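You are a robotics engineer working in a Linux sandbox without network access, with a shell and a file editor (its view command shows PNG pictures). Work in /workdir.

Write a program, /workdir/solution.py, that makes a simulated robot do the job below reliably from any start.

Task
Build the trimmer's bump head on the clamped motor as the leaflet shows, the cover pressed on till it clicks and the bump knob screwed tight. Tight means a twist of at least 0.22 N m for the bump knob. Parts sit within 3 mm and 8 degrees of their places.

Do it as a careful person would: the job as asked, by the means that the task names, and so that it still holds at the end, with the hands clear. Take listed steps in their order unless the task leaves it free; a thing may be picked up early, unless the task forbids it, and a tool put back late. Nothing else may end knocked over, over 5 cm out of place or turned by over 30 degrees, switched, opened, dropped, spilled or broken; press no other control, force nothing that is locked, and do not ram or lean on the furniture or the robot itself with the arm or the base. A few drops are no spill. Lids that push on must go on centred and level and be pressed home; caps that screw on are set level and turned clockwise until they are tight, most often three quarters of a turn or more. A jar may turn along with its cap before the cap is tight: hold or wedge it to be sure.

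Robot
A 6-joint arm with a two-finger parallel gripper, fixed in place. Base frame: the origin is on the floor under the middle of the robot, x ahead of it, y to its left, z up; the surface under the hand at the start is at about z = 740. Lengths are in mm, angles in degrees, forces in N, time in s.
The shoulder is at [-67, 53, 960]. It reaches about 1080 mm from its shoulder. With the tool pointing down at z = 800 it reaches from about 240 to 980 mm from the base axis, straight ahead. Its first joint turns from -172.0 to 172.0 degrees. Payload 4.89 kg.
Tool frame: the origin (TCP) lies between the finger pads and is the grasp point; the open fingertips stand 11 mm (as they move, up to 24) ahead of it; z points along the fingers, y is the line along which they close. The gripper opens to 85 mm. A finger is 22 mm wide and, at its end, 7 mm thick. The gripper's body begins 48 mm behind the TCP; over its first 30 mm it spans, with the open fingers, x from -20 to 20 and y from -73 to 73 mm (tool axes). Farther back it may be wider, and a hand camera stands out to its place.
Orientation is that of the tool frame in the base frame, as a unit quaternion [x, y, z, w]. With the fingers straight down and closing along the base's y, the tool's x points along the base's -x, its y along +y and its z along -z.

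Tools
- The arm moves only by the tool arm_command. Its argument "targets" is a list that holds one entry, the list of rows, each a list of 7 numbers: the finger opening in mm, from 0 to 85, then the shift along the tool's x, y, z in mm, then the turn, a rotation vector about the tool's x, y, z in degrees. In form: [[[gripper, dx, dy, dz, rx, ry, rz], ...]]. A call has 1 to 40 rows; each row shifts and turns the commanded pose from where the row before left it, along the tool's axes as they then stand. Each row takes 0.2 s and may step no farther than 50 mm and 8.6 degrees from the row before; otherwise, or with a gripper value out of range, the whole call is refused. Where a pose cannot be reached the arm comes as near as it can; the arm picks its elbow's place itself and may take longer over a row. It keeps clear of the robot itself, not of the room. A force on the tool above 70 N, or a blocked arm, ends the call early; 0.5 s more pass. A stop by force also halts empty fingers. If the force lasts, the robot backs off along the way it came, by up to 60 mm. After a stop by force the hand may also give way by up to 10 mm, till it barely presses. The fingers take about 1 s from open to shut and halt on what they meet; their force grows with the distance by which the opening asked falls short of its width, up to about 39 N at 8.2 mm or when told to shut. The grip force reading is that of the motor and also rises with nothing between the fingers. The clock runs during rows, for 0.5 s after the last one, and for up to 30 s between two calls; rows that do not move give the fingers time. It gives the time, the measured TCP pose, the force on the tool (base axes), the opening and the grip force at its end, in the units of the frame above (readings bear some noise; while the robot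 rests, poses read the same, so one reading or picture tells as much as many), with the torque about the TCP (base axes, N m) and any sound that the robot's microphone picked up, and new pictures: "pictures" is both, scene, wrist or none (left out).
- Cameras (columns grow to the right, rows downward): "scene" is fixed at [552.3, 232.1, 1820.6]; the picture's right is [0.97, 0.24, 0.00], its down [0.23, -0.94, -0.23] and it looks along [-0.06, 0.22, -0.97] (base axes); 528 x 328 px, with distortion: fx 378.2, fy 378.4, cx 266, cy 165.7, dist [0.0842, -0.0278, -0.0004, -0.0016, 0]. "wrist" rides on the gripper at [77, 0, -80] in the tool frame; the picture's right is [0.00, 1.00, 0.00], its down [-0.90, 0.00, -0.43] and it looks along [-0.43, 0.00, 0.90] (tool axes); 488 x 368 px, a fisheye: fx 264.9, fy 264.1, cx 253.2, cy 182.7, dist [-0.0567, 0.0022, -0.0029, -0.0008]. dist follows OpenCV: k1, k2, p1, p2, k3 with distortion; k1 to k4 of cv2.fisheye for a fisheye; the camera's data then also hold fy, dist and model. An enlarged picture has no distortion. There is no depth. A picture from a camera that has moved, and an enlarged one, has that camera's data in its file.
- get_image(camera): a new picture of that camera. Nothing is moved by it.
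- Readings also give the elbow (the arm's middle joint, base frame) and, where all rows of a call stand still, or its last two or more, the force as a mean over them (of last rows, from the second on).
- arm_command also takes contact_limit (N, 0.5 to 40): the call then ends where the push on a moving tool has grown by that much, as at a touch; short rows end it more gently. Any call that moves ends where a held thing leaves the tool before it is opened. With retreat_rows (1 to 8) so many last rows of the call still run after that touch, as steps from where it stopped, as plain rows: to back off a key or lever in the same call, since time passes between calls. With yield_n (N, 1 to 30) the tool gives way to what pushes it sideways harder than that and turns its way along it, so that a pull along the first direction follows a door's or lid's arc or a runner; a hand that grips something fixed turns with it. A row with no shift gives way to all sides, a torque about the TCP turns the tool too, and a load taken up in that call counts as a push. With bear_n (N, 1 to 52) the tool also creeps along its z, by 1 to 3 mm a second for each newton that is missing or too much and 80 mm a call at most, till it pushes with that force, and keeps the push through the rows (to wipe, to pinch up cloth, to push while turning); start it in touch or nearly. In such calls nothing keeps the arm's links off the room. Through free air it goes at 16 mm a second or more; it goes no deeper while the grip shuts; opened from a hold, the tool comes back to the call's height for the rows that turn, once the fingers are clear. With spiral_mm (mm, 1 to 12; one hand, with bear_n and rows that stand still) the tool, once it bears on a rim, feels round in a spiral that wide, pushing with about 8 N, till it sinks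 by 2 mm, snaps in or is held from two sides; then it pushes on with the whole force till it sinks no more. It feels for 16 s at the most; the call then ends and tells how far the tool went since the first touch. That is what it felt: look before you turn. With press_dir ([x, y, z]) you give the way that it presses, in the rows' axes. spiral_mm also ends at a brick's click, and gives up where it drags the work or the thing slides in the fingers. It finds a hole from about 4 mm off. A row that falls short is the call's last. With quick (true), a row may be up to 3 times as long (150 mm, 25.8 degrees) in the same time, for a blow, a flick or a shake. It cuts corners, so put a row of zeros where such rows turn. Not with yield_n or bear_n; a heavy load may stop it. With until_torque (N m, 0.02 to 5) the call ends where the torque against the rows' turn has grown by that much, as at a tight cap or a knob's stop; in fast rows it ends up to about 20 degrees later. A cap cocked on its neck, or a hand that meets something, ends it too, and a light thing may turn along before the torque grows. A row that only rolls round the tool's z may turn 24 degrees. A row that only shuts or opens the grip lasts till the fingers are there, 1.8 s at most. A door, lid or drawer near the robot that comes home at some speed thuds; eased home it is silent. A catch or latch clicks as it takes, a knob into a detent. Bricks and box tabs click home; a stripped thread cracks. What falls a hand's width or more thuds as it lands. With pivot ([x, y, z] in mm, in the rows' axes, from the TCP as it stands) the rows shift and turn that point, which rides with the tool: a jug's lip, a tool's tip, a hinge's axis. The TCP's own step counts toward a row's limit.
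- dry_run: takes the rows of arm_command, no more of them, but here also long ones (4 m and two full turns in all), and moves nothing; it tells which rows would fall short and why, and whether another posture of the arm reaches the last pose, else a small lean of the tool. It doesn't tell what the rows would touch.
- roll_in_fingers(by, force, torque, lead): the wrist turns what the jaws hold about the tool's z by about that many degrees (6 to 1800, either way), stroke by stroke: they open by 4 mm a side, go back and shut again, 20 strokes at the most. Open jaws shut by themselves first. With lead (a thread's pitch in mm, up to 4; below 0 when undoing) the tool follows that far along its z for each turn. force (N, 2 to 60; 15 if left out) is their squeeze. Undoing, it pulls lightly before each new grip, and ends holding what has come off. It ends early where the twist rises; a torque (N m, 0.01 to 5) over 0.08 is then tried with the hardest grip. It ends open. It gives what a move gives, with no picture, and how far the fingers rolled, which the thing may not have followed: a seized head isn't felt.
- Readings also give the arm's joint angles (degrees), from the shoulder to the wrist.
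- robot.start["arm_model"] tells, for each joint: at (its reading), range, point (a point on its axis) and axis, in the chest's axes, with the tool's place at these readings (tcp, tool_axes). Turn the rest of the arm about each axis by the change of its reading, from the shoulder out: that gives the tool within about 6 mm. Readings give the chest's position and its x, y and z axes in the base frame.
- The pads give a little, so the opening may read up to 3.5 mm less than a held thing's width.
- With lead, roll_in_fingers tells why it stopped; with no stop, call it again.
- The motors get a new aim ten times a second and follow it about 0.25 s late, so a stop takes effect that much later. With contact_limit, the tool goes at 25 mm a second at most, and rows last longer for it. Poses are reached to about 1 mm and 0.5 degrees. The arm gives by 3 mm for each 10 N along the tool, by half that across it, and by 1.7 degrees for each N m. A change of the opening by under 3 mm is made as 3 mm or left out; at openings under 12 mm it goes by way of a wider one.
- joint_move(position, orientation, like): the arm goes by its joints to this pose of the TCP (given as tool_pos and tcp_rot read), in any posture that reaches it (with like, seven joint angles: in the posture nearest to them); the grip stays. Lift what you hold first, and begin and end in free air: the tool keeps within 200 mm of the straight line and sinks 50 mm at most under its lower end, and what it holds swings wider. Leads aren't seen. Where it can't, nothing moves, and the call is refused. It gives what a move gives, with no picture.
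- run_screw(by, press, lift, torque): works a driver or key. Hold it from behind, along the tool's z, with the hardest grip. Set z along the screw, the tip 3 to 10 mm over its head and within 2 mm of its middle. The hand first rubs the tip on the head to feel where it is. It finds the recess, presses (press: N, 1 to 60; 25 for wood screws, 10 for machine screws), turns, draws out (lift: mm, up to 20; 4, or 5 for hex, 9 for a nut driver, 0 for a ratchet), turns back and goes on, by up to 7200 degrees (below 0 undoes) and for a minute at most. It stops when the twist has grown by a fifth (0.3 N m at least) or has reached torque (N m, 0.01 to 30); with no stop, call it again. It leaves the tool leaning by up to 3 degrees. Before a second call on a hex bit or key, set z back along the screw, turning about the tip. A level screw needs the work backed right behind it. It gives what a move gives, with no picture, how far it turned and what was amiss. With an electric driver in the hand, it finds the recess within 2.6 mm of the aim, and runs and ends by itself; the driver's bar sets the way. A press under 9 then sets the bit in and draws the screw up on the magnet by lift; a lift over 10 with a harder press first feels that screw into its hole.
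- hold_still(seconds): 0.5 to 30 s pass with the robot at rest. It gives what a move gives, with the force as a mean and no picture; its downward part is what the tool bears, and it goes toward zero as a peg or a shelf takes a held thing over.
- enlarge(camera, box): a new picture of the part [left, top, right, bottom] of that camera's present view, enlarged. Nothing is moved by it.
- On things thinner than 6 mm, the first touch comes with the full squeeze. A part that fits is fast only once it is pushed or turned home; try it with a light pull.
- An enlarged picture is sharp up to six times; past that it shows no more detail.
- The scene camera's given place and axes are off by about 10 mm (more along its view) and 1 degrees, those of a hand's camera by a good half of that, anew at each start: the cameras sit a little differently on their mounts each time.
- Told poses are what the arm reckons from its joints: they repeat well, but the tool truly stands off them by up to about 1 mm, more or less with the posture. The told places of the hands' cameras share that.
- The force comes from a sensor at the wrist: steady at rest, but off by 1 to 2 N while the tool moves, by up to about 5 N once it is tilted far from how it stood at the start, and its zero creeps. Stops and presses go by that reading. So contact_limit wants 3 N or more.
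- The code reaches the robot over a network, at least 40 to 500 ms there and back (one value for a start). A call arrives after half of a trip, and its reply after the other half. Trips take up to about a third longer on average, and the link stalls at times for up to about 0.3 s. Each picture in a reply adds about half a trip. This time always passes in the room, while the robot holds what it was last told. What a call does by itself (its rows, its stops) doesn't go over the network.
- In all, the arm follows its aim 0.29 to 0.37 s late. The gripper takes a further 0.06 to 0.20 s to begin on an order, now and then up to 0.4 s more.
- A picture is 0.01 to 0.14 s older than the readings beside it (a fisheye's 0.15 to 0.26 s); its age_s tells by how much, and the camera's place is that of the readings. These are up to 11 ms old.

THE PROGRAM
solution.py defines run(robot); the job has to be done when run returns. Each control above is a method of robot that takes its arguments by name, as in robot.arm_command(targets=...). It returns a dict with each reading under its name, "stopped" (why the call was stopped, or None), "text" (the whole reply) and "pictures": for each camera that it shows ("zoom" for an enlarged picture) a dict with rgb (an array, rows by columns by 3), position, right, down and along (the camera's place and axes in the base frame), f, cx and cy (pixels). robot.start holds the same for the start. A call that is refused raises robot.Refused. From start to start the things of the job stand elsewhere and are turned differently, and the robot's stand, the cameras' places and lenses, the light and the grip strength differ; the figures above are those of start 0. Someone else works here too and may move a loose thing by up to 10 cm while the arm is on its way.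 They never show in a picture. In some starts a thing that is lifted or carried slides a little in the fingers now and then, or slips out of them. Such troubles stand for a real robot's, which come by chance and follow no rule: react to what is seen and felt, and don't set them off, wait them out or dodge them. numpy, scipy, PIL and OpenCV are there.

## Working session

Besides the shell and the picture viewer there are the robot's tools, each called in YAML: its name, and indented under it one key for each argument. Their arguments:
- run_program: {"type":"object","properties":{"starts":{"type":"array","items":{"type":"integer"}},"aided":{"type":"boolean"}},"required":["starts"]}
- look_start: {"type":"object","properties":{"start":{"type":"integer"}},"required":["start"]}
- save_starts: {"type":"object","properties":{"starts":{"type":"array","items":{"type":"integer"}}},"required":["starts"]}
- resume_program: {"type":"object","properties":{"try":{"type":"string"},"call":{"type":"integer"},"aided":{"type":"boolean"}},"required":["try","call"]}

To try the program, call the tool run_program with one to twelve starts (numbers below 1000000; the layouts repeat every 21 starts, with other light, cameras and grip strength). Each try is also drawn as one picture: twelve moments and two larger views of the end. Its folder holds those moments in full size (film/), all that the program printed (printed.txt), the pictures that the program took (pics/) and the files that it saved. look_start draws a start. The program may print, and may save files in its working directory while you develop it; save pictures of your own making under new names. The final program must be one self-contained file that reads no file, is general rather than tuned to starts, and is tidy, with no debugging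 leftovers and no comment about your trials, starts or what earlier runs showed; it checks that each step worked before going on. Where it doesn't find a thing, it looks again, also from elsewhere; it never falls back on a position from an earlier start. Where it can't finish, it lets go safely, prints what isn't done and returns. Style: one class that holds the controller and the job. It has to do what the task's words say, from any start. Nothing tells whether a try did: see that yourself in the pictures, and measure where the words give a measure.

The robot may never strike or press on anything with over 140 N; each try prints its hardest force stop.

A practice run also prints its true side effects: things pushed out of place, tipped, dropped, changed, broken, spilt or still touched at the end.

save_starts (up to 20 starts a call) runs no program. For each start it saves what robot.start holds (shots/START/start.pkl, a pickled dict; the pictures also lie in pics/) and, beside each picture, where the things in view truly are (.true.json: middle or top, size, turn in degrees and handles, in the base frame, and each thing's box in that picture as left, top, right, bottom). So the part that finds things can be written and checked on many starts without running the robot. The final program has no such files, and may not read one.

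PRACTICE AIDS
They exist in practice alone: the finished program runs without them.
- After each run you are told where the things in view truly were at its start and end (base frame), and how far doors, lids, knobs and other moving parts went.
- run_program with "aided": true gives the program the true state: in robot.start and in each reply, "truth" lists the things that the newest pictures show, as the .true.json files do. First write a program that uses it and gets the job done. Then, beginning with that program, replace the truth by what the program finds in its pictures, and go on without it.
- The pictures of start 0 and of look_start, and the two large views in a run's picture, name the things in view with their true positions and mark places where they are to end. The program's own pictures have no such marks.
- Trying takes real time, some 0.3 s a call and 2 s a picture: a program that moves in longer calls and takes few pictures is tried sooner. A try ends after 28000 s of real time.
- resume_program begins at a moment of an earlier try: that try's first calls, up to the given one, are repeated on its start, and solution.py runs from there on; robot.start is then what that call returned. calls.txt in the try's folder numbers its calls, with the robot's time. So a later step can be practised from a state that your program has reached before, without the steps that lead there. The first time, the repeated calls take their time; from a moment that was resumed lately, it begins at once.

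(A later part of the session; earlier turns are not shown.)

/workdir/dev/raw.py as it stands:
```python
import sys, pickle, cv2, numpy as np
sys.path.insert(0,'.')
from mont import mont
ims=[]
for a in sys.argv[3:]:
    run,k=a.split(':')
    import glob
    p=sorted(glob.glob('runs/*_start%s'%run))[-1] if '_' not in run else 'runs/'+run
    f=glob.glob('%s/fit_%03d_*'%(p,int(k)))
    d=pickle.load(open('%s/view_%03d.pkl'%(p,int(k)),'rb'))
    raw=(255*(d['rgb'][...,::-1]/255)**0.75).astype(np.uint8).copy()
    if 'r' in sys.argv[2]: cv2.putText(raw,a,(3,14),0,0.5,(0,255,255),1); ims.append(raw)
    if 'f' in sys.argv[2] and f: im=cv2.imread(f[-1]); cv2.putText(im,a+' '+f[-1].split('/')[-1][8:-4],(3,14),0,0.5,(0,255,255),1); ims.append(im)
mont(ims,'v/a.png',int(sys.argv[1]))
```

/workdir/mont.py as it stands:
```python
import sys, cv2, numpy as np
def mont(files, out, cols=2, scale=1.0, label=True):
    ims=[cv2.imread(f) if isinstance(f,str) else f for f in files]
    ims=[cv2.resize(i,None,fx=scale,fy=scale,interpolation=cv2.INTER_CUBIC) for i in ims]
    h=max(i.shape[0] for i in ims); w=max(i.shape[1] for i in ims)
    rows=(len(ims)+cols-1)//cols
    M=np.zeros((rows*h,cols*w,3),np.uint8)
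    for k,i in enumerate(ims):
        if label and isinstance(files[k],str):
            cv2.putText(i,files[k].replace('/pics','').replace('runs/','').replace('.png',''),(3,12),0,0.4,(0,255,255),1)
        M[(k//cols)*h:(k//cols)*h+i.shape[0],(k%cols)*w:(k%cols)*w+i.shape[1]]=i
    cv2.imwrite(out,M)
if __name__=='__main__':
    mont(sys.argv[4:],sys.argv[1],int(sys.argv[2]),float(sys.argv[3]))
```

View /workdir/v/a.png

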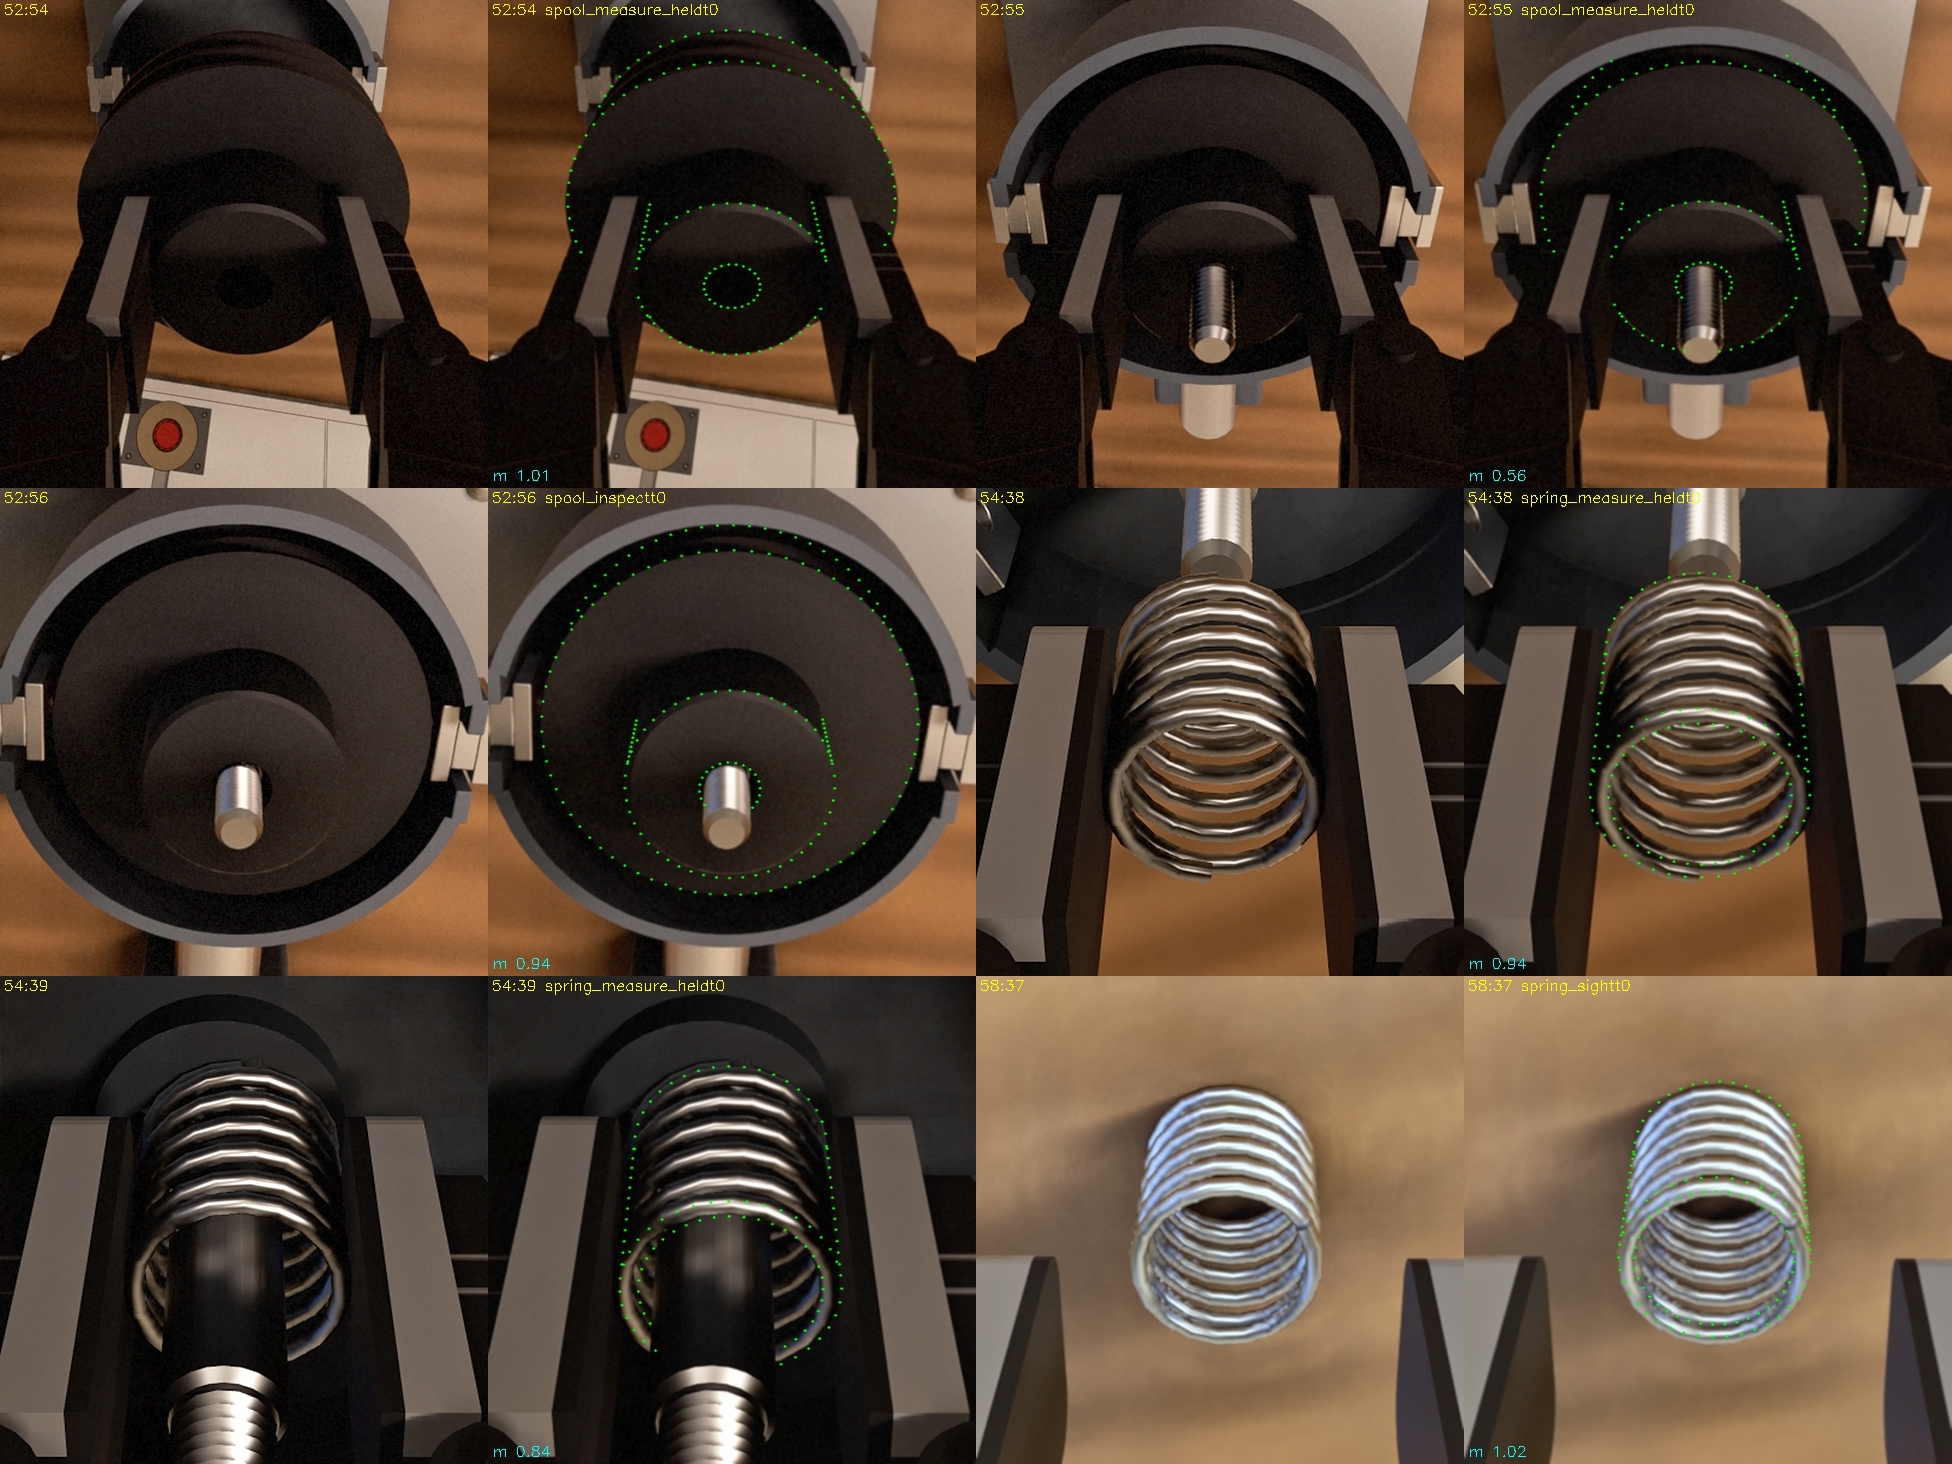

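```bash
cd /workdir && python3 dev/raw.py 4 rf 59:28 59:30 61:23 59:25
```

```text
(no output)
```

View /workdir/v/a.png

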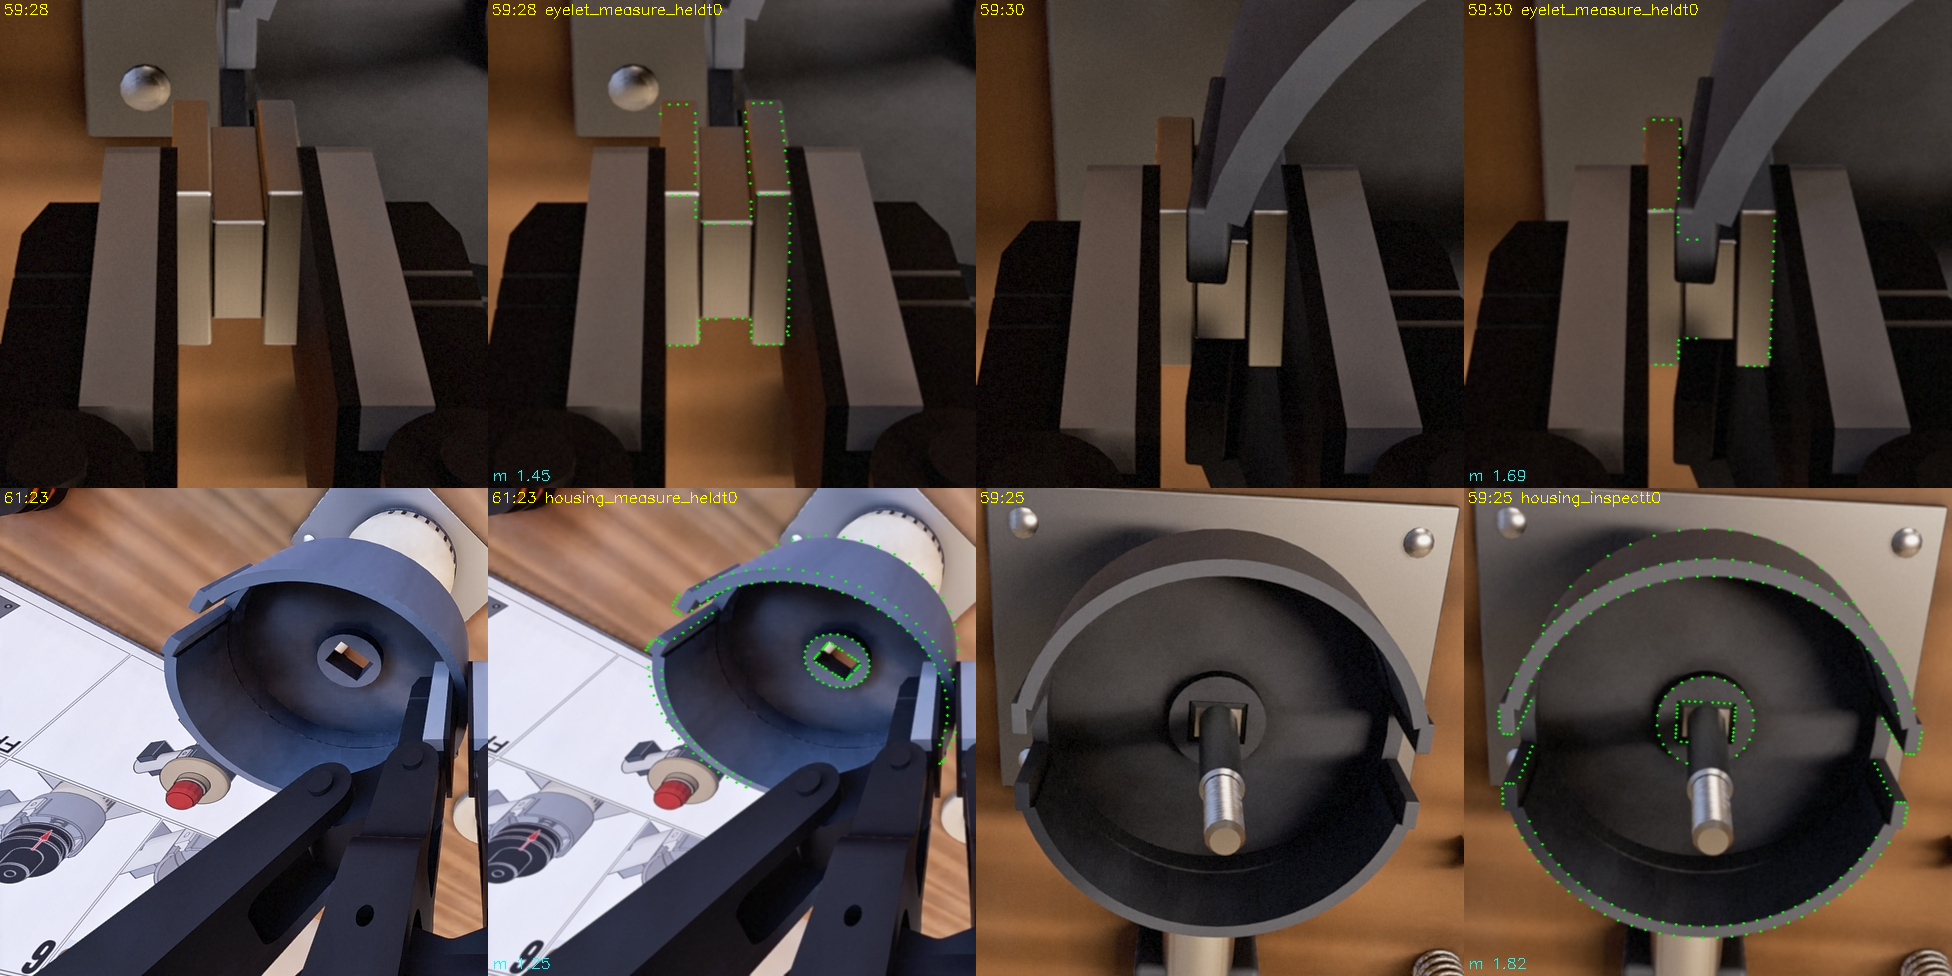

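```bash
cd /workdir && sed -n 1,380p dev/job.py
```

```text
"""Builds the trimmer's bump head on the clamped motor.

Lengths are in mm and angles in degrees. Poses are 4 x 4 matrices in the base frame. A part's own frame has its
origin in the middle of its underside; the motor's lies on the table under the shaft, with y along the pole.
"""
from contextlib import suppress

import cv2
import numpy as np
from scipy.spatial import cKDTree
from scipy.spatial.transform import Rotation

TABLE = 740.0
SHAFT_TIP = 117.0
TALLEST_PART, BOX_HEIGHT = 46.0, 80.0
TRAVEL = TABLE + SHAFT_TIP + 40.0
FINGER_REACH = ([0, 15, 25, 35, 45, 55, 70, 85], [24.3, 24.3, 24.0, 23.0, 21.8, 20.2, 16.3, 11.0])
WRIST_BACK, WRIST_LINK, WRIST_SIDE, WRIST_RADIUS, ARM_REACH = 242.0, 100.0, 134.0, 62.0, 806.0
ELBOW_ROOM = 510.0
KNOB_TORQUE, KNOB_PITCH = 0.33, 1.25
EXPECTED, UNEXPECTED = 0.85, 1.05  # merit that a match needs where a part should be, and where it merely may be

# tips: height of the fingertips on the part; width: opening that holds it; wide: opening on the way to it;
# tint: the way in which its red, green and blue differ from the table's
PARTS = dict(
    cover=dict(radius=52.6, height=19.0, tips=9.5, width=49.0, wide=62.0, tint=(1, 1, 1)),
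    housing=dict(radius=47.5, height=36.0, tips=23.0, width=5.2, wide=20.0, tint=(-1, -1, 0)),
    spool=dict(radius=38.0, height=46.0, tips=27.0, width=36.8, wide=52.0, tint=(-1, -1, 0)),
    knob=dict(radius=23.0, height=25.0, tips=4.0, width=45.8, wide=58.0, tint=(1, -1, 0)),
    eyelet=dict(radius=10.5, height=16.5, tips=7.0, width=12.0, wide=24.0, tint=(0, 0, 0)),
    collar=dict(radius=12.0, height=8.0, tips=1.5, width=23.9, wide=36.0, tint=(0, 1, -1)),
    spring=dict(radius=9.6, height=21.5, tips=8.0, width=19.6, wide=32.0, tint=(0, -1, 1)),
)
# the other ways in which a part comes to rest, and the height and width at which it is then taken
FALLEN = dict(
    spool=dict(turns=[(0, 90, 0), (0, 129, 0), (0, 180, 0)], hold=11.0, width=75.5),
    knob=dict(turns=[(0, 90, 0), (0, 180, 0)], hold=9.0, width=45.8),
    eyelet=dict(turns=[(0, 90, 0), (90, 0, 0)], hold=10.0, width=12.0),
    collar=dict(turns=[(0, 90, 0)], hold=4.5, width=23.9),
    spring=dict(turns=[(0, 90, 0)], hold=12.0, width=19.6),
)
# the leaflet's order, with each part's place in the motor's frame
STEPS = [('housing', (0, 0, 50)), ('eyelet', (45.3, 0, 61)), ('eyelet', (-45.3, 0, 61)), ('spring', (0, 0, 59)),
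         ('collar', (0, 0, 81)), ('spool', (0, 0, 55)), ('cover', (0, 0, 80)), ('knob', (0, 0, 101))]


class BumpHeadBuilder:
    def __init__(self, robot):
        self.robot = robot
        self.state = start = robot.start
        self.opening = 85.0
        self.shapes = self.make_shapes()
        self.fisheye = start['pictures']['wrist']
        self.lens = self.inv(self.tool) @ self.camera_frame(self.fisheye)
        self.mounts = dict(wrist=np.eye(4), scene=np.eye(4))
        self.shoulder = np.add(start['chest position'], start['arm_model']['point'][0])
        self.table = TABLE
        self.motor = self.leaflet = self.clutter = self.held = None
        self.loose, self.built, self.trail = [], [], []

    # ---------------------------------------------------------------- frames

    inv = staticmethod(np.linalg.inv)

    @staticmethod
    def frame(pos=(0, 0, 0), turn=(0, 0, 0)):
        T = np.eye(4)
        T[:3, :3] = Rotation.from_rotvec(np.radians(np.array(turn, float))).as_matrix()
        T[:3, 3] = pos
        return T

    @staticmethod
    def apply(T, points):
        return np.asarray(points, float) @ T[:3, :3].T + T[:3, 3]

    @staticmethod
    def turn_of(T):
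        return np.degrees(Rotation.from_matrix(T[:3, :3]).as_rotvec())

    @staticmethod
    def wrap(angle, period=360.0):
        return (angle + period / 2) % period - period / 2

    @staticmethod
    def apart(A, B):
        return float(np.hypot(*(A - B)[:2, 3]))

    @staticmethod
    def tilt_of(axis):
        """The rotation vector that takes straight up to this axis."""
        side = np.hypot(axis[0], axis[1])
        return np.degrees(np.arctan2(side, axis[2])) * np.array([-axis[1], axis[0], 0]) / (side + 1e-12)

    def yaw_of(self, T):
        return np.degrees(np.arctan2(T[1, 0], T[0, 0]))

    def bearing(self, point):
        return np.degrees(np.arctan2(point[1] - self.shoulder[1], point[0] - self.shoulder[0]))

    def upright(self, point, heading):
        return self.frame(point, (0, 0, heading)) @ self.frame(turn=(0, 180, 0))

    def raised(self, T, height):
        return self.frame((0, 0, height)) @ T

    def middle(self, kind, pose):
        return self.apply(pose, (0, 0, PARTS[kind]['height'] / 2))

    def hull(self, kind, pose):
        return self.apply(pose, self.shapes[kind]['hull'])

    def resting(self, kind, place, pose):
        """The pose moved so that the part, turned as it is, lies with its middle over the place."""
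        return self.frame(np.subtract(place, (*self.middle(kind, pose)[:2], self.hull(kind, pose)[:, 2].min()))) @ pose

    def turned(self, kind, pose, turns):
        """The pose turned about the plumb line through the part's middle, as far as that shows."""
        if not self.shapes[kind]['period'] and abs(pose[2, 2]) > 0.98:
            return [pose]
        middle = self.middle(kind, pose)
        return [self.frame(middle, (0, 0, turn)) @ self.frame(-middle) @ pose for turn in turns]

    def twist(self, T):
        """How far a tool pose is turned about its own axis from facing away from the robot."""
        level = self.frame(turn=-self.tilt_of(-T[:3, 2])) @ T
        return self.wrap(self.yaw_of(level) + 180 - self.bearing(T[:3, 3]))

    @property
    def tool(self):
        T = self.frame(self.state['tool_pos'])
        T[:3, :3] = Rotation.from_quat(self.state['tcp_rot']).as_matrix()
        return T

    # ---------------------------------------------------------------- shapes

    @staticmethod
    def arc(radius, z, count, start=0.0, stop=360.0):
        t = np.radians(start + (stop - start) * (np.arange(count) + 0.5) / count)
        return np.c_[radius * np.cos(t), radius * np.sin(t), 0 * t + z, -np.sin(t), np.cos(t), 0 * t]

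    @staticmethod
    def line(a, b, count):
        a, b = np.array(a, float), np.array(b, float)
        share = (np.arange(count)[:, None] + 1) / (count + 1)
        return np.c_[a + share * (b - a), np.tile((b - a) / np.linalg.norm(b - a), (count, 1))]

    def make_shapes(self):
        """Edge points with their tangents, and solids (tubes and boxes), of everything that is looked for."""
        arc, line = self.arc, self.line

        def mirrored(*edges):
            return np.vstack([np.vstack(edges) * np.tile((x, y, 1), 2) for x in (1, -1) for y in (1, -1)])

        def rectangle(x, y, z, count):
            return mirrored(line((0, y, z), (x, y, z), count), line((x, 0, z), (x, y, z), count))

        def shape(top, lower=(), rough=(), limbs=(), tubes=(), boxes=(), period=0):
            hull = [arc(tube[1], z, 36)[:, :3] for tube in tubes for z in tube[2:]]
            hull += [[(x, y, z) for x in box[:2] for y in box[2:4] for z in box[4:]] for box in boxes]
            return dict(outline=np.vstack([*top, *rough]), edges=np.vstack([*top, *lower]), hull=np.vstack(hull),
                        limbs=limbs, tubes=tubes, boxes=boxes, period=period)

        slant = np.tan(np.radians(30))
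        return dict(
            motor=shape([rectangle(69.7, 49.6, 4.1, 18)],
                        [rectangle(7, 5.25, 57.2, 3), arc(4.97, 95.1, 20), arc(3.96, 115.3, 24), arc(2.96, 117, 20)],
                        rough=[arc(38, 24, 60, 115, 425)] + [line((x, 45, 28), (x, 150, 28), 30) for x in (-13, 13)],
                        limbs=[(4.97, 60, 94, 14), (3.92, 97, 114, 8)],
                        tubes=[(-1, 37, 0, 43), (-1, 30, 0, 49), (-1, 4.97, 0, 95.1), (-1, 3.92, 0, 115.3), (-1, 2.96, 0, 117)],
                        boxes=[(-69.7, 69.7, -49.6, 49.6, 0, 4.1), (-7, 7, -5.25, 5.25, 0, 57.2), (-14, 14, 0, 150, 12, 42),
                               (-24, 24, 110, 142, 0, 32)], period=360),
            leaflet=shape([line((-210, 0, 1), (210, 0, 1), 60)]
                          + [line((x, z * slant - 12, z), (x, z * slant + 12, z), 5) for x in (-210, 210) for z in (20, 55, 90, 125)],
                          boxes=[(-212, 212, z * slant - 2, 195, 0, z + 10) for z in range(0, 260, 10)], period=360),
            housing=shape([mirrored(arc(47.5, 36, 16, 19, 90), arc(44, 36, 16, 19, 90),
                                    line((43.6, 6.2, 36), (47, 6.2, 36), 3), line((47, 6.2, 36), (47, 13, 36), 4)),
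                           arc(12.5, 9, 28), rectangle(7.45, 5.7, 9, 4)],
                          [arc(47.5, 0, 48), mirrored(*[line((x, 6.2, 12), (x, 6.2, 36), 6) for x in (43.6, 47)])],
                          tubes=[(-1, 47.5, 0, 3), (-1, 12.5, 0, 9), (44, 47.5, 0, 36)], period=180),
            eyelet=shape([mirrored(line((6, 0, 16.5), (6, 8.5, 16.5), 7), line((2.5, 8.5, 16.5), (6, 8.5, 16.5), 4),
                                   line((2.5, 5.4, 16.5), (2.5, 8.5, 16.5), 3), line((0, 5.4, 16.5), (2.5, 5.4, 16.5), 2))],
                         [mirrored(line((6, 8.5, 0), (6, 8.5, 16.5), 8), line((2.5, 8.5, 0), (2.5, 8.5, 16.5), 8),
                                   line((6, 0, 0), (6, 8.5, 0), 3), line((2.5, 8.5, 0), (6, 8.5, 0), 3))],
                         boxes=[(-6, -2.5, -8.5, 8.5, 0, 16.5), (2.5, 6, -8.5, 8.5, 0, 16.5), (-3, 3, -5.4, 5.4, 0, 16.5)],
                         period=180),
            spring=shape([arc(9.6, 21.5, 40), arc(8, 21.5, 40)], [arc(9.6, 0.8, 40)], limbs=[(9.6, 1, 21, 12)],
                         tubes=[(8, 9.6, 0, 21.5)]),
            collar=shape([arc(12, 8, 48), arc(5.5, 8, 32)], [arc(12, 0, 48), arc(5.5, 0, 32)], tubes=[(5.5, 12, 0, 8)]),
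            spool=shape([arc(38, 21.8, 72), arc(19, 45.3, 48), arc(5.5, 46, 24)], [arc(38, 0, 72)], limbs=[(19, 22, 45, 10)],
                        tubes=[(5.5, 38, 0, 21.8), (5.5, 19, 0, 45.3)]),
            cover=shape([arc(52.6, 6.6, 72), arc(24, 19, 48), arc(20.4, 19, 48)], [arc(52.6, 0.4, 72), arc(24, 8.2, 48)],
                        tubes=[(20.4, 52.6, 0, 6.6), (20.4, 24, 0, 19)]),
            knob=shape([arc(20, 21, 72)], [arc(22.3, 0, 48)], tubes=[(-1, 20, 0, 21), (-1, 22.3, 0, 15)]),
        )

    @staticmethod
    def reach(gap):
        """How far the fingertips stand ahead of the TCP."""
        return float(np.interp(gap, *FINGER_REACH))

    def fingers(self, gap):
        tip, inner = self.reach(gap), gap / 2
        boxes = [(-12, 12, inner, inner + 8.5, tip - 40, tip + 0.5), (-14, 14, inner + 2, inner + 35, -60, tip - 30)]
        return dict(tubes=(), boxes=boxes + [(a, b, -d, -c, e, f) for a, b, c, d, e, f in boxes])

    def hand_points(self, gap):
        """Points on the fingers, the gripper's body and its camera, in the tool's frame."""
        tip, inner = self.reach(gap), gap / 2
        slabs = [(-x, x, side * inner, side * (inner + y), tip - back) for side in (-1, 1)
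                 for back, x, y in ((0, 11, 7), (18, 11, 8), (34, 11, 15), (42, 14, 25), (50, 20, 31))]
        slabs += [(-20, 20, -54 - inner / 2.2, 54 + inner / 2.2, -48), (-20, 20, -61 - inner / 3.5, 61 + inner / 3.5, -62),
                  (-38, 38, -45, 45, -76), (55, 100, -25, 25, -66), (40, 110, -25, 25, -90), (-48, 48, -48, 48, -150)]
        return np.array([(x, y, z) for x0, x1, y0, y1, z in slabs for pitch in [4 if z > -10 else 9]
                         for x in np.linspace(x0, x1, int((x1 - x0) / pitch) + 2)
                         for y in np.linspace(y0, y1, int(abs(y1 - y0) / pitch) + 2)])

    # ---------------------------------------------------------------- room and reach

    def things(self, without=None):
        fixed = [(kind, pose) for kind, pose in (('motor', self.motor), ('leaflet', self.leaflet)) if pose is not None]
        return fixed + [(part['kind'], part['pose']) for part in self.built + self.loose if part is not without]

    def head(self):
        return [('motor', self.motor)] + [(part['kind'], part['pose']) for part in self.built]

    def room(self, points, without=None):
        """The distance of each point from the nearest known thing; standing things count as solid down to the table."""
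        room = np.full(len(points), 200.0)
        for kind, pose in self.things(without):
            x, y, z = self.apply(self.inv(pose), points).T
            r, under = np.hypot(x, y), -z - (200 if pose[2, 2] > 0.7 else 0)
            for inner, outer, _, top in self.shapes[kind]['tubes']:
                room = np.minimum(room, np.max([inner - r if inner > 30 else under, r - outer, z - top, under], axis=0))
            for x0, x1, y0, y1, _, top in self.shapes[kind]['boxes']:
                room = np.minimum(room, np.max([x0 - x, x - x1, y0 - y, y - y1, z - top, under], axis=0))
        if self.clutter is not None:
            beside = self.clutter.query(points[:, :2], distance_upper_bound=200)[0] - 8
            room = np.minimum(room, np.maximum(beside, points[:, 2] - TABLE - BOX_HEIGHT))
        return room

    def wrist(self, T):
        """The wrist's three joints for a tool pose, and how far the arm has to stretch to the first of them."""
        last = T[:3, 3] - WRIST_BACK * T[:3, 2]
        angle = np.radians(self.bearing(last)) - np.arcsin(min(1.0, WRIST_SIDE / np.hypot(*(last - self.shoulder)[:2])))
        side = np.array([-np.sin(angle), np.cos(angle), 0])
        link = np.cross(T[:3, 2], side)
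        middle = last - WRIST_LINK * link / np.linalg.norm(link)
        first = middle - WRIST_SIDE * side
        return np.array([first, middle, last]), np.linalg.norm(first - self.shoulder)

    def reachable(self, T, hand):
        """Whether the arm can take this pose and rise from it, with hand and wrist off the table."""
        joints, stretch = self.wrist(T)
        stretch = max(stretch, self.wrist(self.raised(T, max(0.0, TRAVEL - T[2, 3])))[1])
        if stretch > ARM_REACH or joints[:, 2].min() < TABLE + WRIST_RADIUS + 12 or abs(self.twist(T)) > 140:
            return False
        return bool((self.apply(T, hand)[:, 2] > self.table + np.where(hand[:, 2] > 0, 0.5, 7.0)).all())

    def clearance(self, T, hand, without=None):
        room = self.room(np.vstack([self.wrist(T)[0], self.apply(T, hand)]), without)
        return min(room[:3].min() - WRIST_RADIUS, room[3:].min())

    # ---------------------------------------------------------------- motion

    def send(self, rows, **options):
        rows = [[self.opening] + [float(v) for v in row] for row in rows]
        for first in range(0, len(rows), 40):
            self.state = self.robot.arm_command(targets=[rows[first:first + 40]], **options)
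            if self.held and not self.holding():
                self.trail.append((self.tool @ self.held['in_hand'])[:3, 3])
                self.held = None
                raise InterruptedError('the part slipped out of the fingers')
            if self.state['stopped']:
                break
        return self.state['stopped']

    def path(self, start, goal, step=40.0):
        """Poses on the direct way, kept off the robot's body and turning so that the last joint stays in its range."""
        ends = np.array([start[:3, 3], goal[:3, 3]]) - self.shoulder
        nearest = min(ELBOW_ROOM, *np.hypot(ends[:, 0], ends[:, 1]))

        def points(count):
            line = np.linspace(*ends, count + 1)
            line[:, :2] *= np.maximum(1, nearest / np.hypot(line[:, :1], line[:, 1:2]))
            return self.shoulder + line

        tilts = [self.tilt_of(-T[:3, 2]) for T in (start, goal)]
        heading = self.bearing(start[:3, 3]) + self.twist(start)
        spin = self.twist(goal) - self.twist(start) + self.wrap(self.bearing(goal[:3, 3]) - self.bearing(start[:3, 3]))
        length = 40 * np.linalg.norm(np.diff(points(40), axis=0), axis=1).max()
        count = int(max(length / step, (abs(spin) + np.linalg.norm(tilts[1] - tilts[0])) / 8.2)) + 1
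        return [self.frame(point, tilts[0] + share * (tilts[1] - tilts[0])) @ self.upright((0, 0, 0), heading + share * spin)
                for point, share in zip(points(count), np.linspace(0, 1, count + 1))]

    def follow(self, path, **options):
        steps = [self.inv(a) @ b for a, b in zip(path, path[1:])]
        return self.send([[*s[:3, 3], *self.turn_of(s)] for s in steps], **options)

    def move(self, goal, step=40.0, **options):
        return self.follow(self.path(self.tool, goal, step), **options)

    def lift(self, height, step=40.0, **options):
        return self.move(self.raised(self.tool, height), step, **options)

    def route(self, goal):
        """Poses up from here and over everything that stands between here and the goal; loads go slowly and low."""
        points, step = self.hand_points(self.state['finger_gap']), 40.0
        if self.held:
            points, step = np.vstack([points, self.hull(self.held['kind'], self.held['in_hand'])]), 20.0
        path, heights = self.path(self.tool, goal, step), []
        for T in path:
            T = self.raised(T, TABLE + TALLEST_PART + 10 - self.apply(T, points)[:, 2].min() if self.held else TRAVEL - T[2, 3])
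            rise = next((rise for rise in range(0, 250, 10) if self.clearance(self.raised(T, rise), points) > 12), 250)
            heights.append(T[2, 3] + rise)
        heights[0], heights[-1] = max(heights[0], self.tool[2, 3]), max(heights[-1], goal[2, 3])
        rows = np.arange(len(path))
        heights = np.max(heights - 20.0 * np.abs(rows - rows[:, None]), axis=1)
        path = [self.raised(T, height - T[2, 3]) for T, height in zip(path, heights)]
        return self.path(self.tool, path[0], step) + path

    def travel(self, goal, **options):
        if self.apart(self.tool, goal) > 25 or np.linalg.norm(self.turn_of(self.inv(self.tool) @ goal)) > 20:
            self.follow(self.route(goal))
        for _ in range(3):
            if np.linalg.norm((self.tool - goal)[:3, 3]) < 1.5 and np.linalg.norm(self.turn_of(self.inv(self.tool) @ goal)) < 1:
                return
            if self.move(goal, 25.0, **options):
                break
        if np.linalg.norm((self.tool - goal)[:3, 3]) > 5:
            raise InterruptedError('the arm did not get where it was sent')

    def settle(self, goal):
        """Homes in on the goal; the small hops carry the joints through their dead band."""
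        for attempt in range(7):
            self.move(self.raised(goal, 1.2 * (attempt % 2)))
            if self.apart(self.tool, goal) < 0.25 + 0.03 * attempt:
                break

    def jaws(self, opening):
        if opening != self.opening:
            self.opening = float(opening)
            self.send([[0] * 6])
        return self.state['finger_gap']

    def twist_felt(self):
        self.state = self.robot.hold_still(seconds=0.5)
        return self.state['torque'][2]

    # ---------------------------------------------------------------- pictures

    @staticmethod
    def camera_frame(picture):
        T = np.eye(4)
        T[:3, :3] = Rotation.from_matrix(np.array([picture['right'], picture['down'], picture['along']]).T).as_matrix()
        T[:3, 3] = picture['position']
        return T

    def make_view(self, picture, camera):
        return dict(image=cv2.GaussianBlur(np.asarray(picture['rgb'], np.float32), (0, 0), 0.7), camera=camera,
                    told=self.camera_frame(picture), f=picture['f'], centre=np.array([picture['cx'], picture['cy']]),
                    tool=self.tool, gap=self.state['finger_gap'])

    def camera(self, view):
        return view['told'] @ self.mounts[view['camera']]

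    def project(self, view, points):
        q = self.apply(self.inv(self.camera(view)), points)
        return view['centre'] + view['f'] * q[..., :2] / np.maximum(q[..., 2:], 1.0)

    def in_picture(self, view, points):
        pixels = self.project(view, points)
        return ((pixels > 4) & (pixels < np.array(view['image'].shape[1::-1]) - 5)).all(axis=-1)

    def close_up(self, point, radius):
        """An enlarged picture from the hand's camera that holds a ball of this radius round the point."""
        lens = self.fisheye
        q = self.apply(self.inv(self.tool @ self.lens @ self.mounts['wrist']), point)
        angle = np.arctan2(np.hypot(*q[:2]), q[2])
        out = lens['f'] * angle * (1 + lens['dist'][0] * angle ** 2)
        pixel = (lens['cx'], lens['cy']) + out * q[:2] / (np.hypot(*q[:2]) + 1e-9)
```

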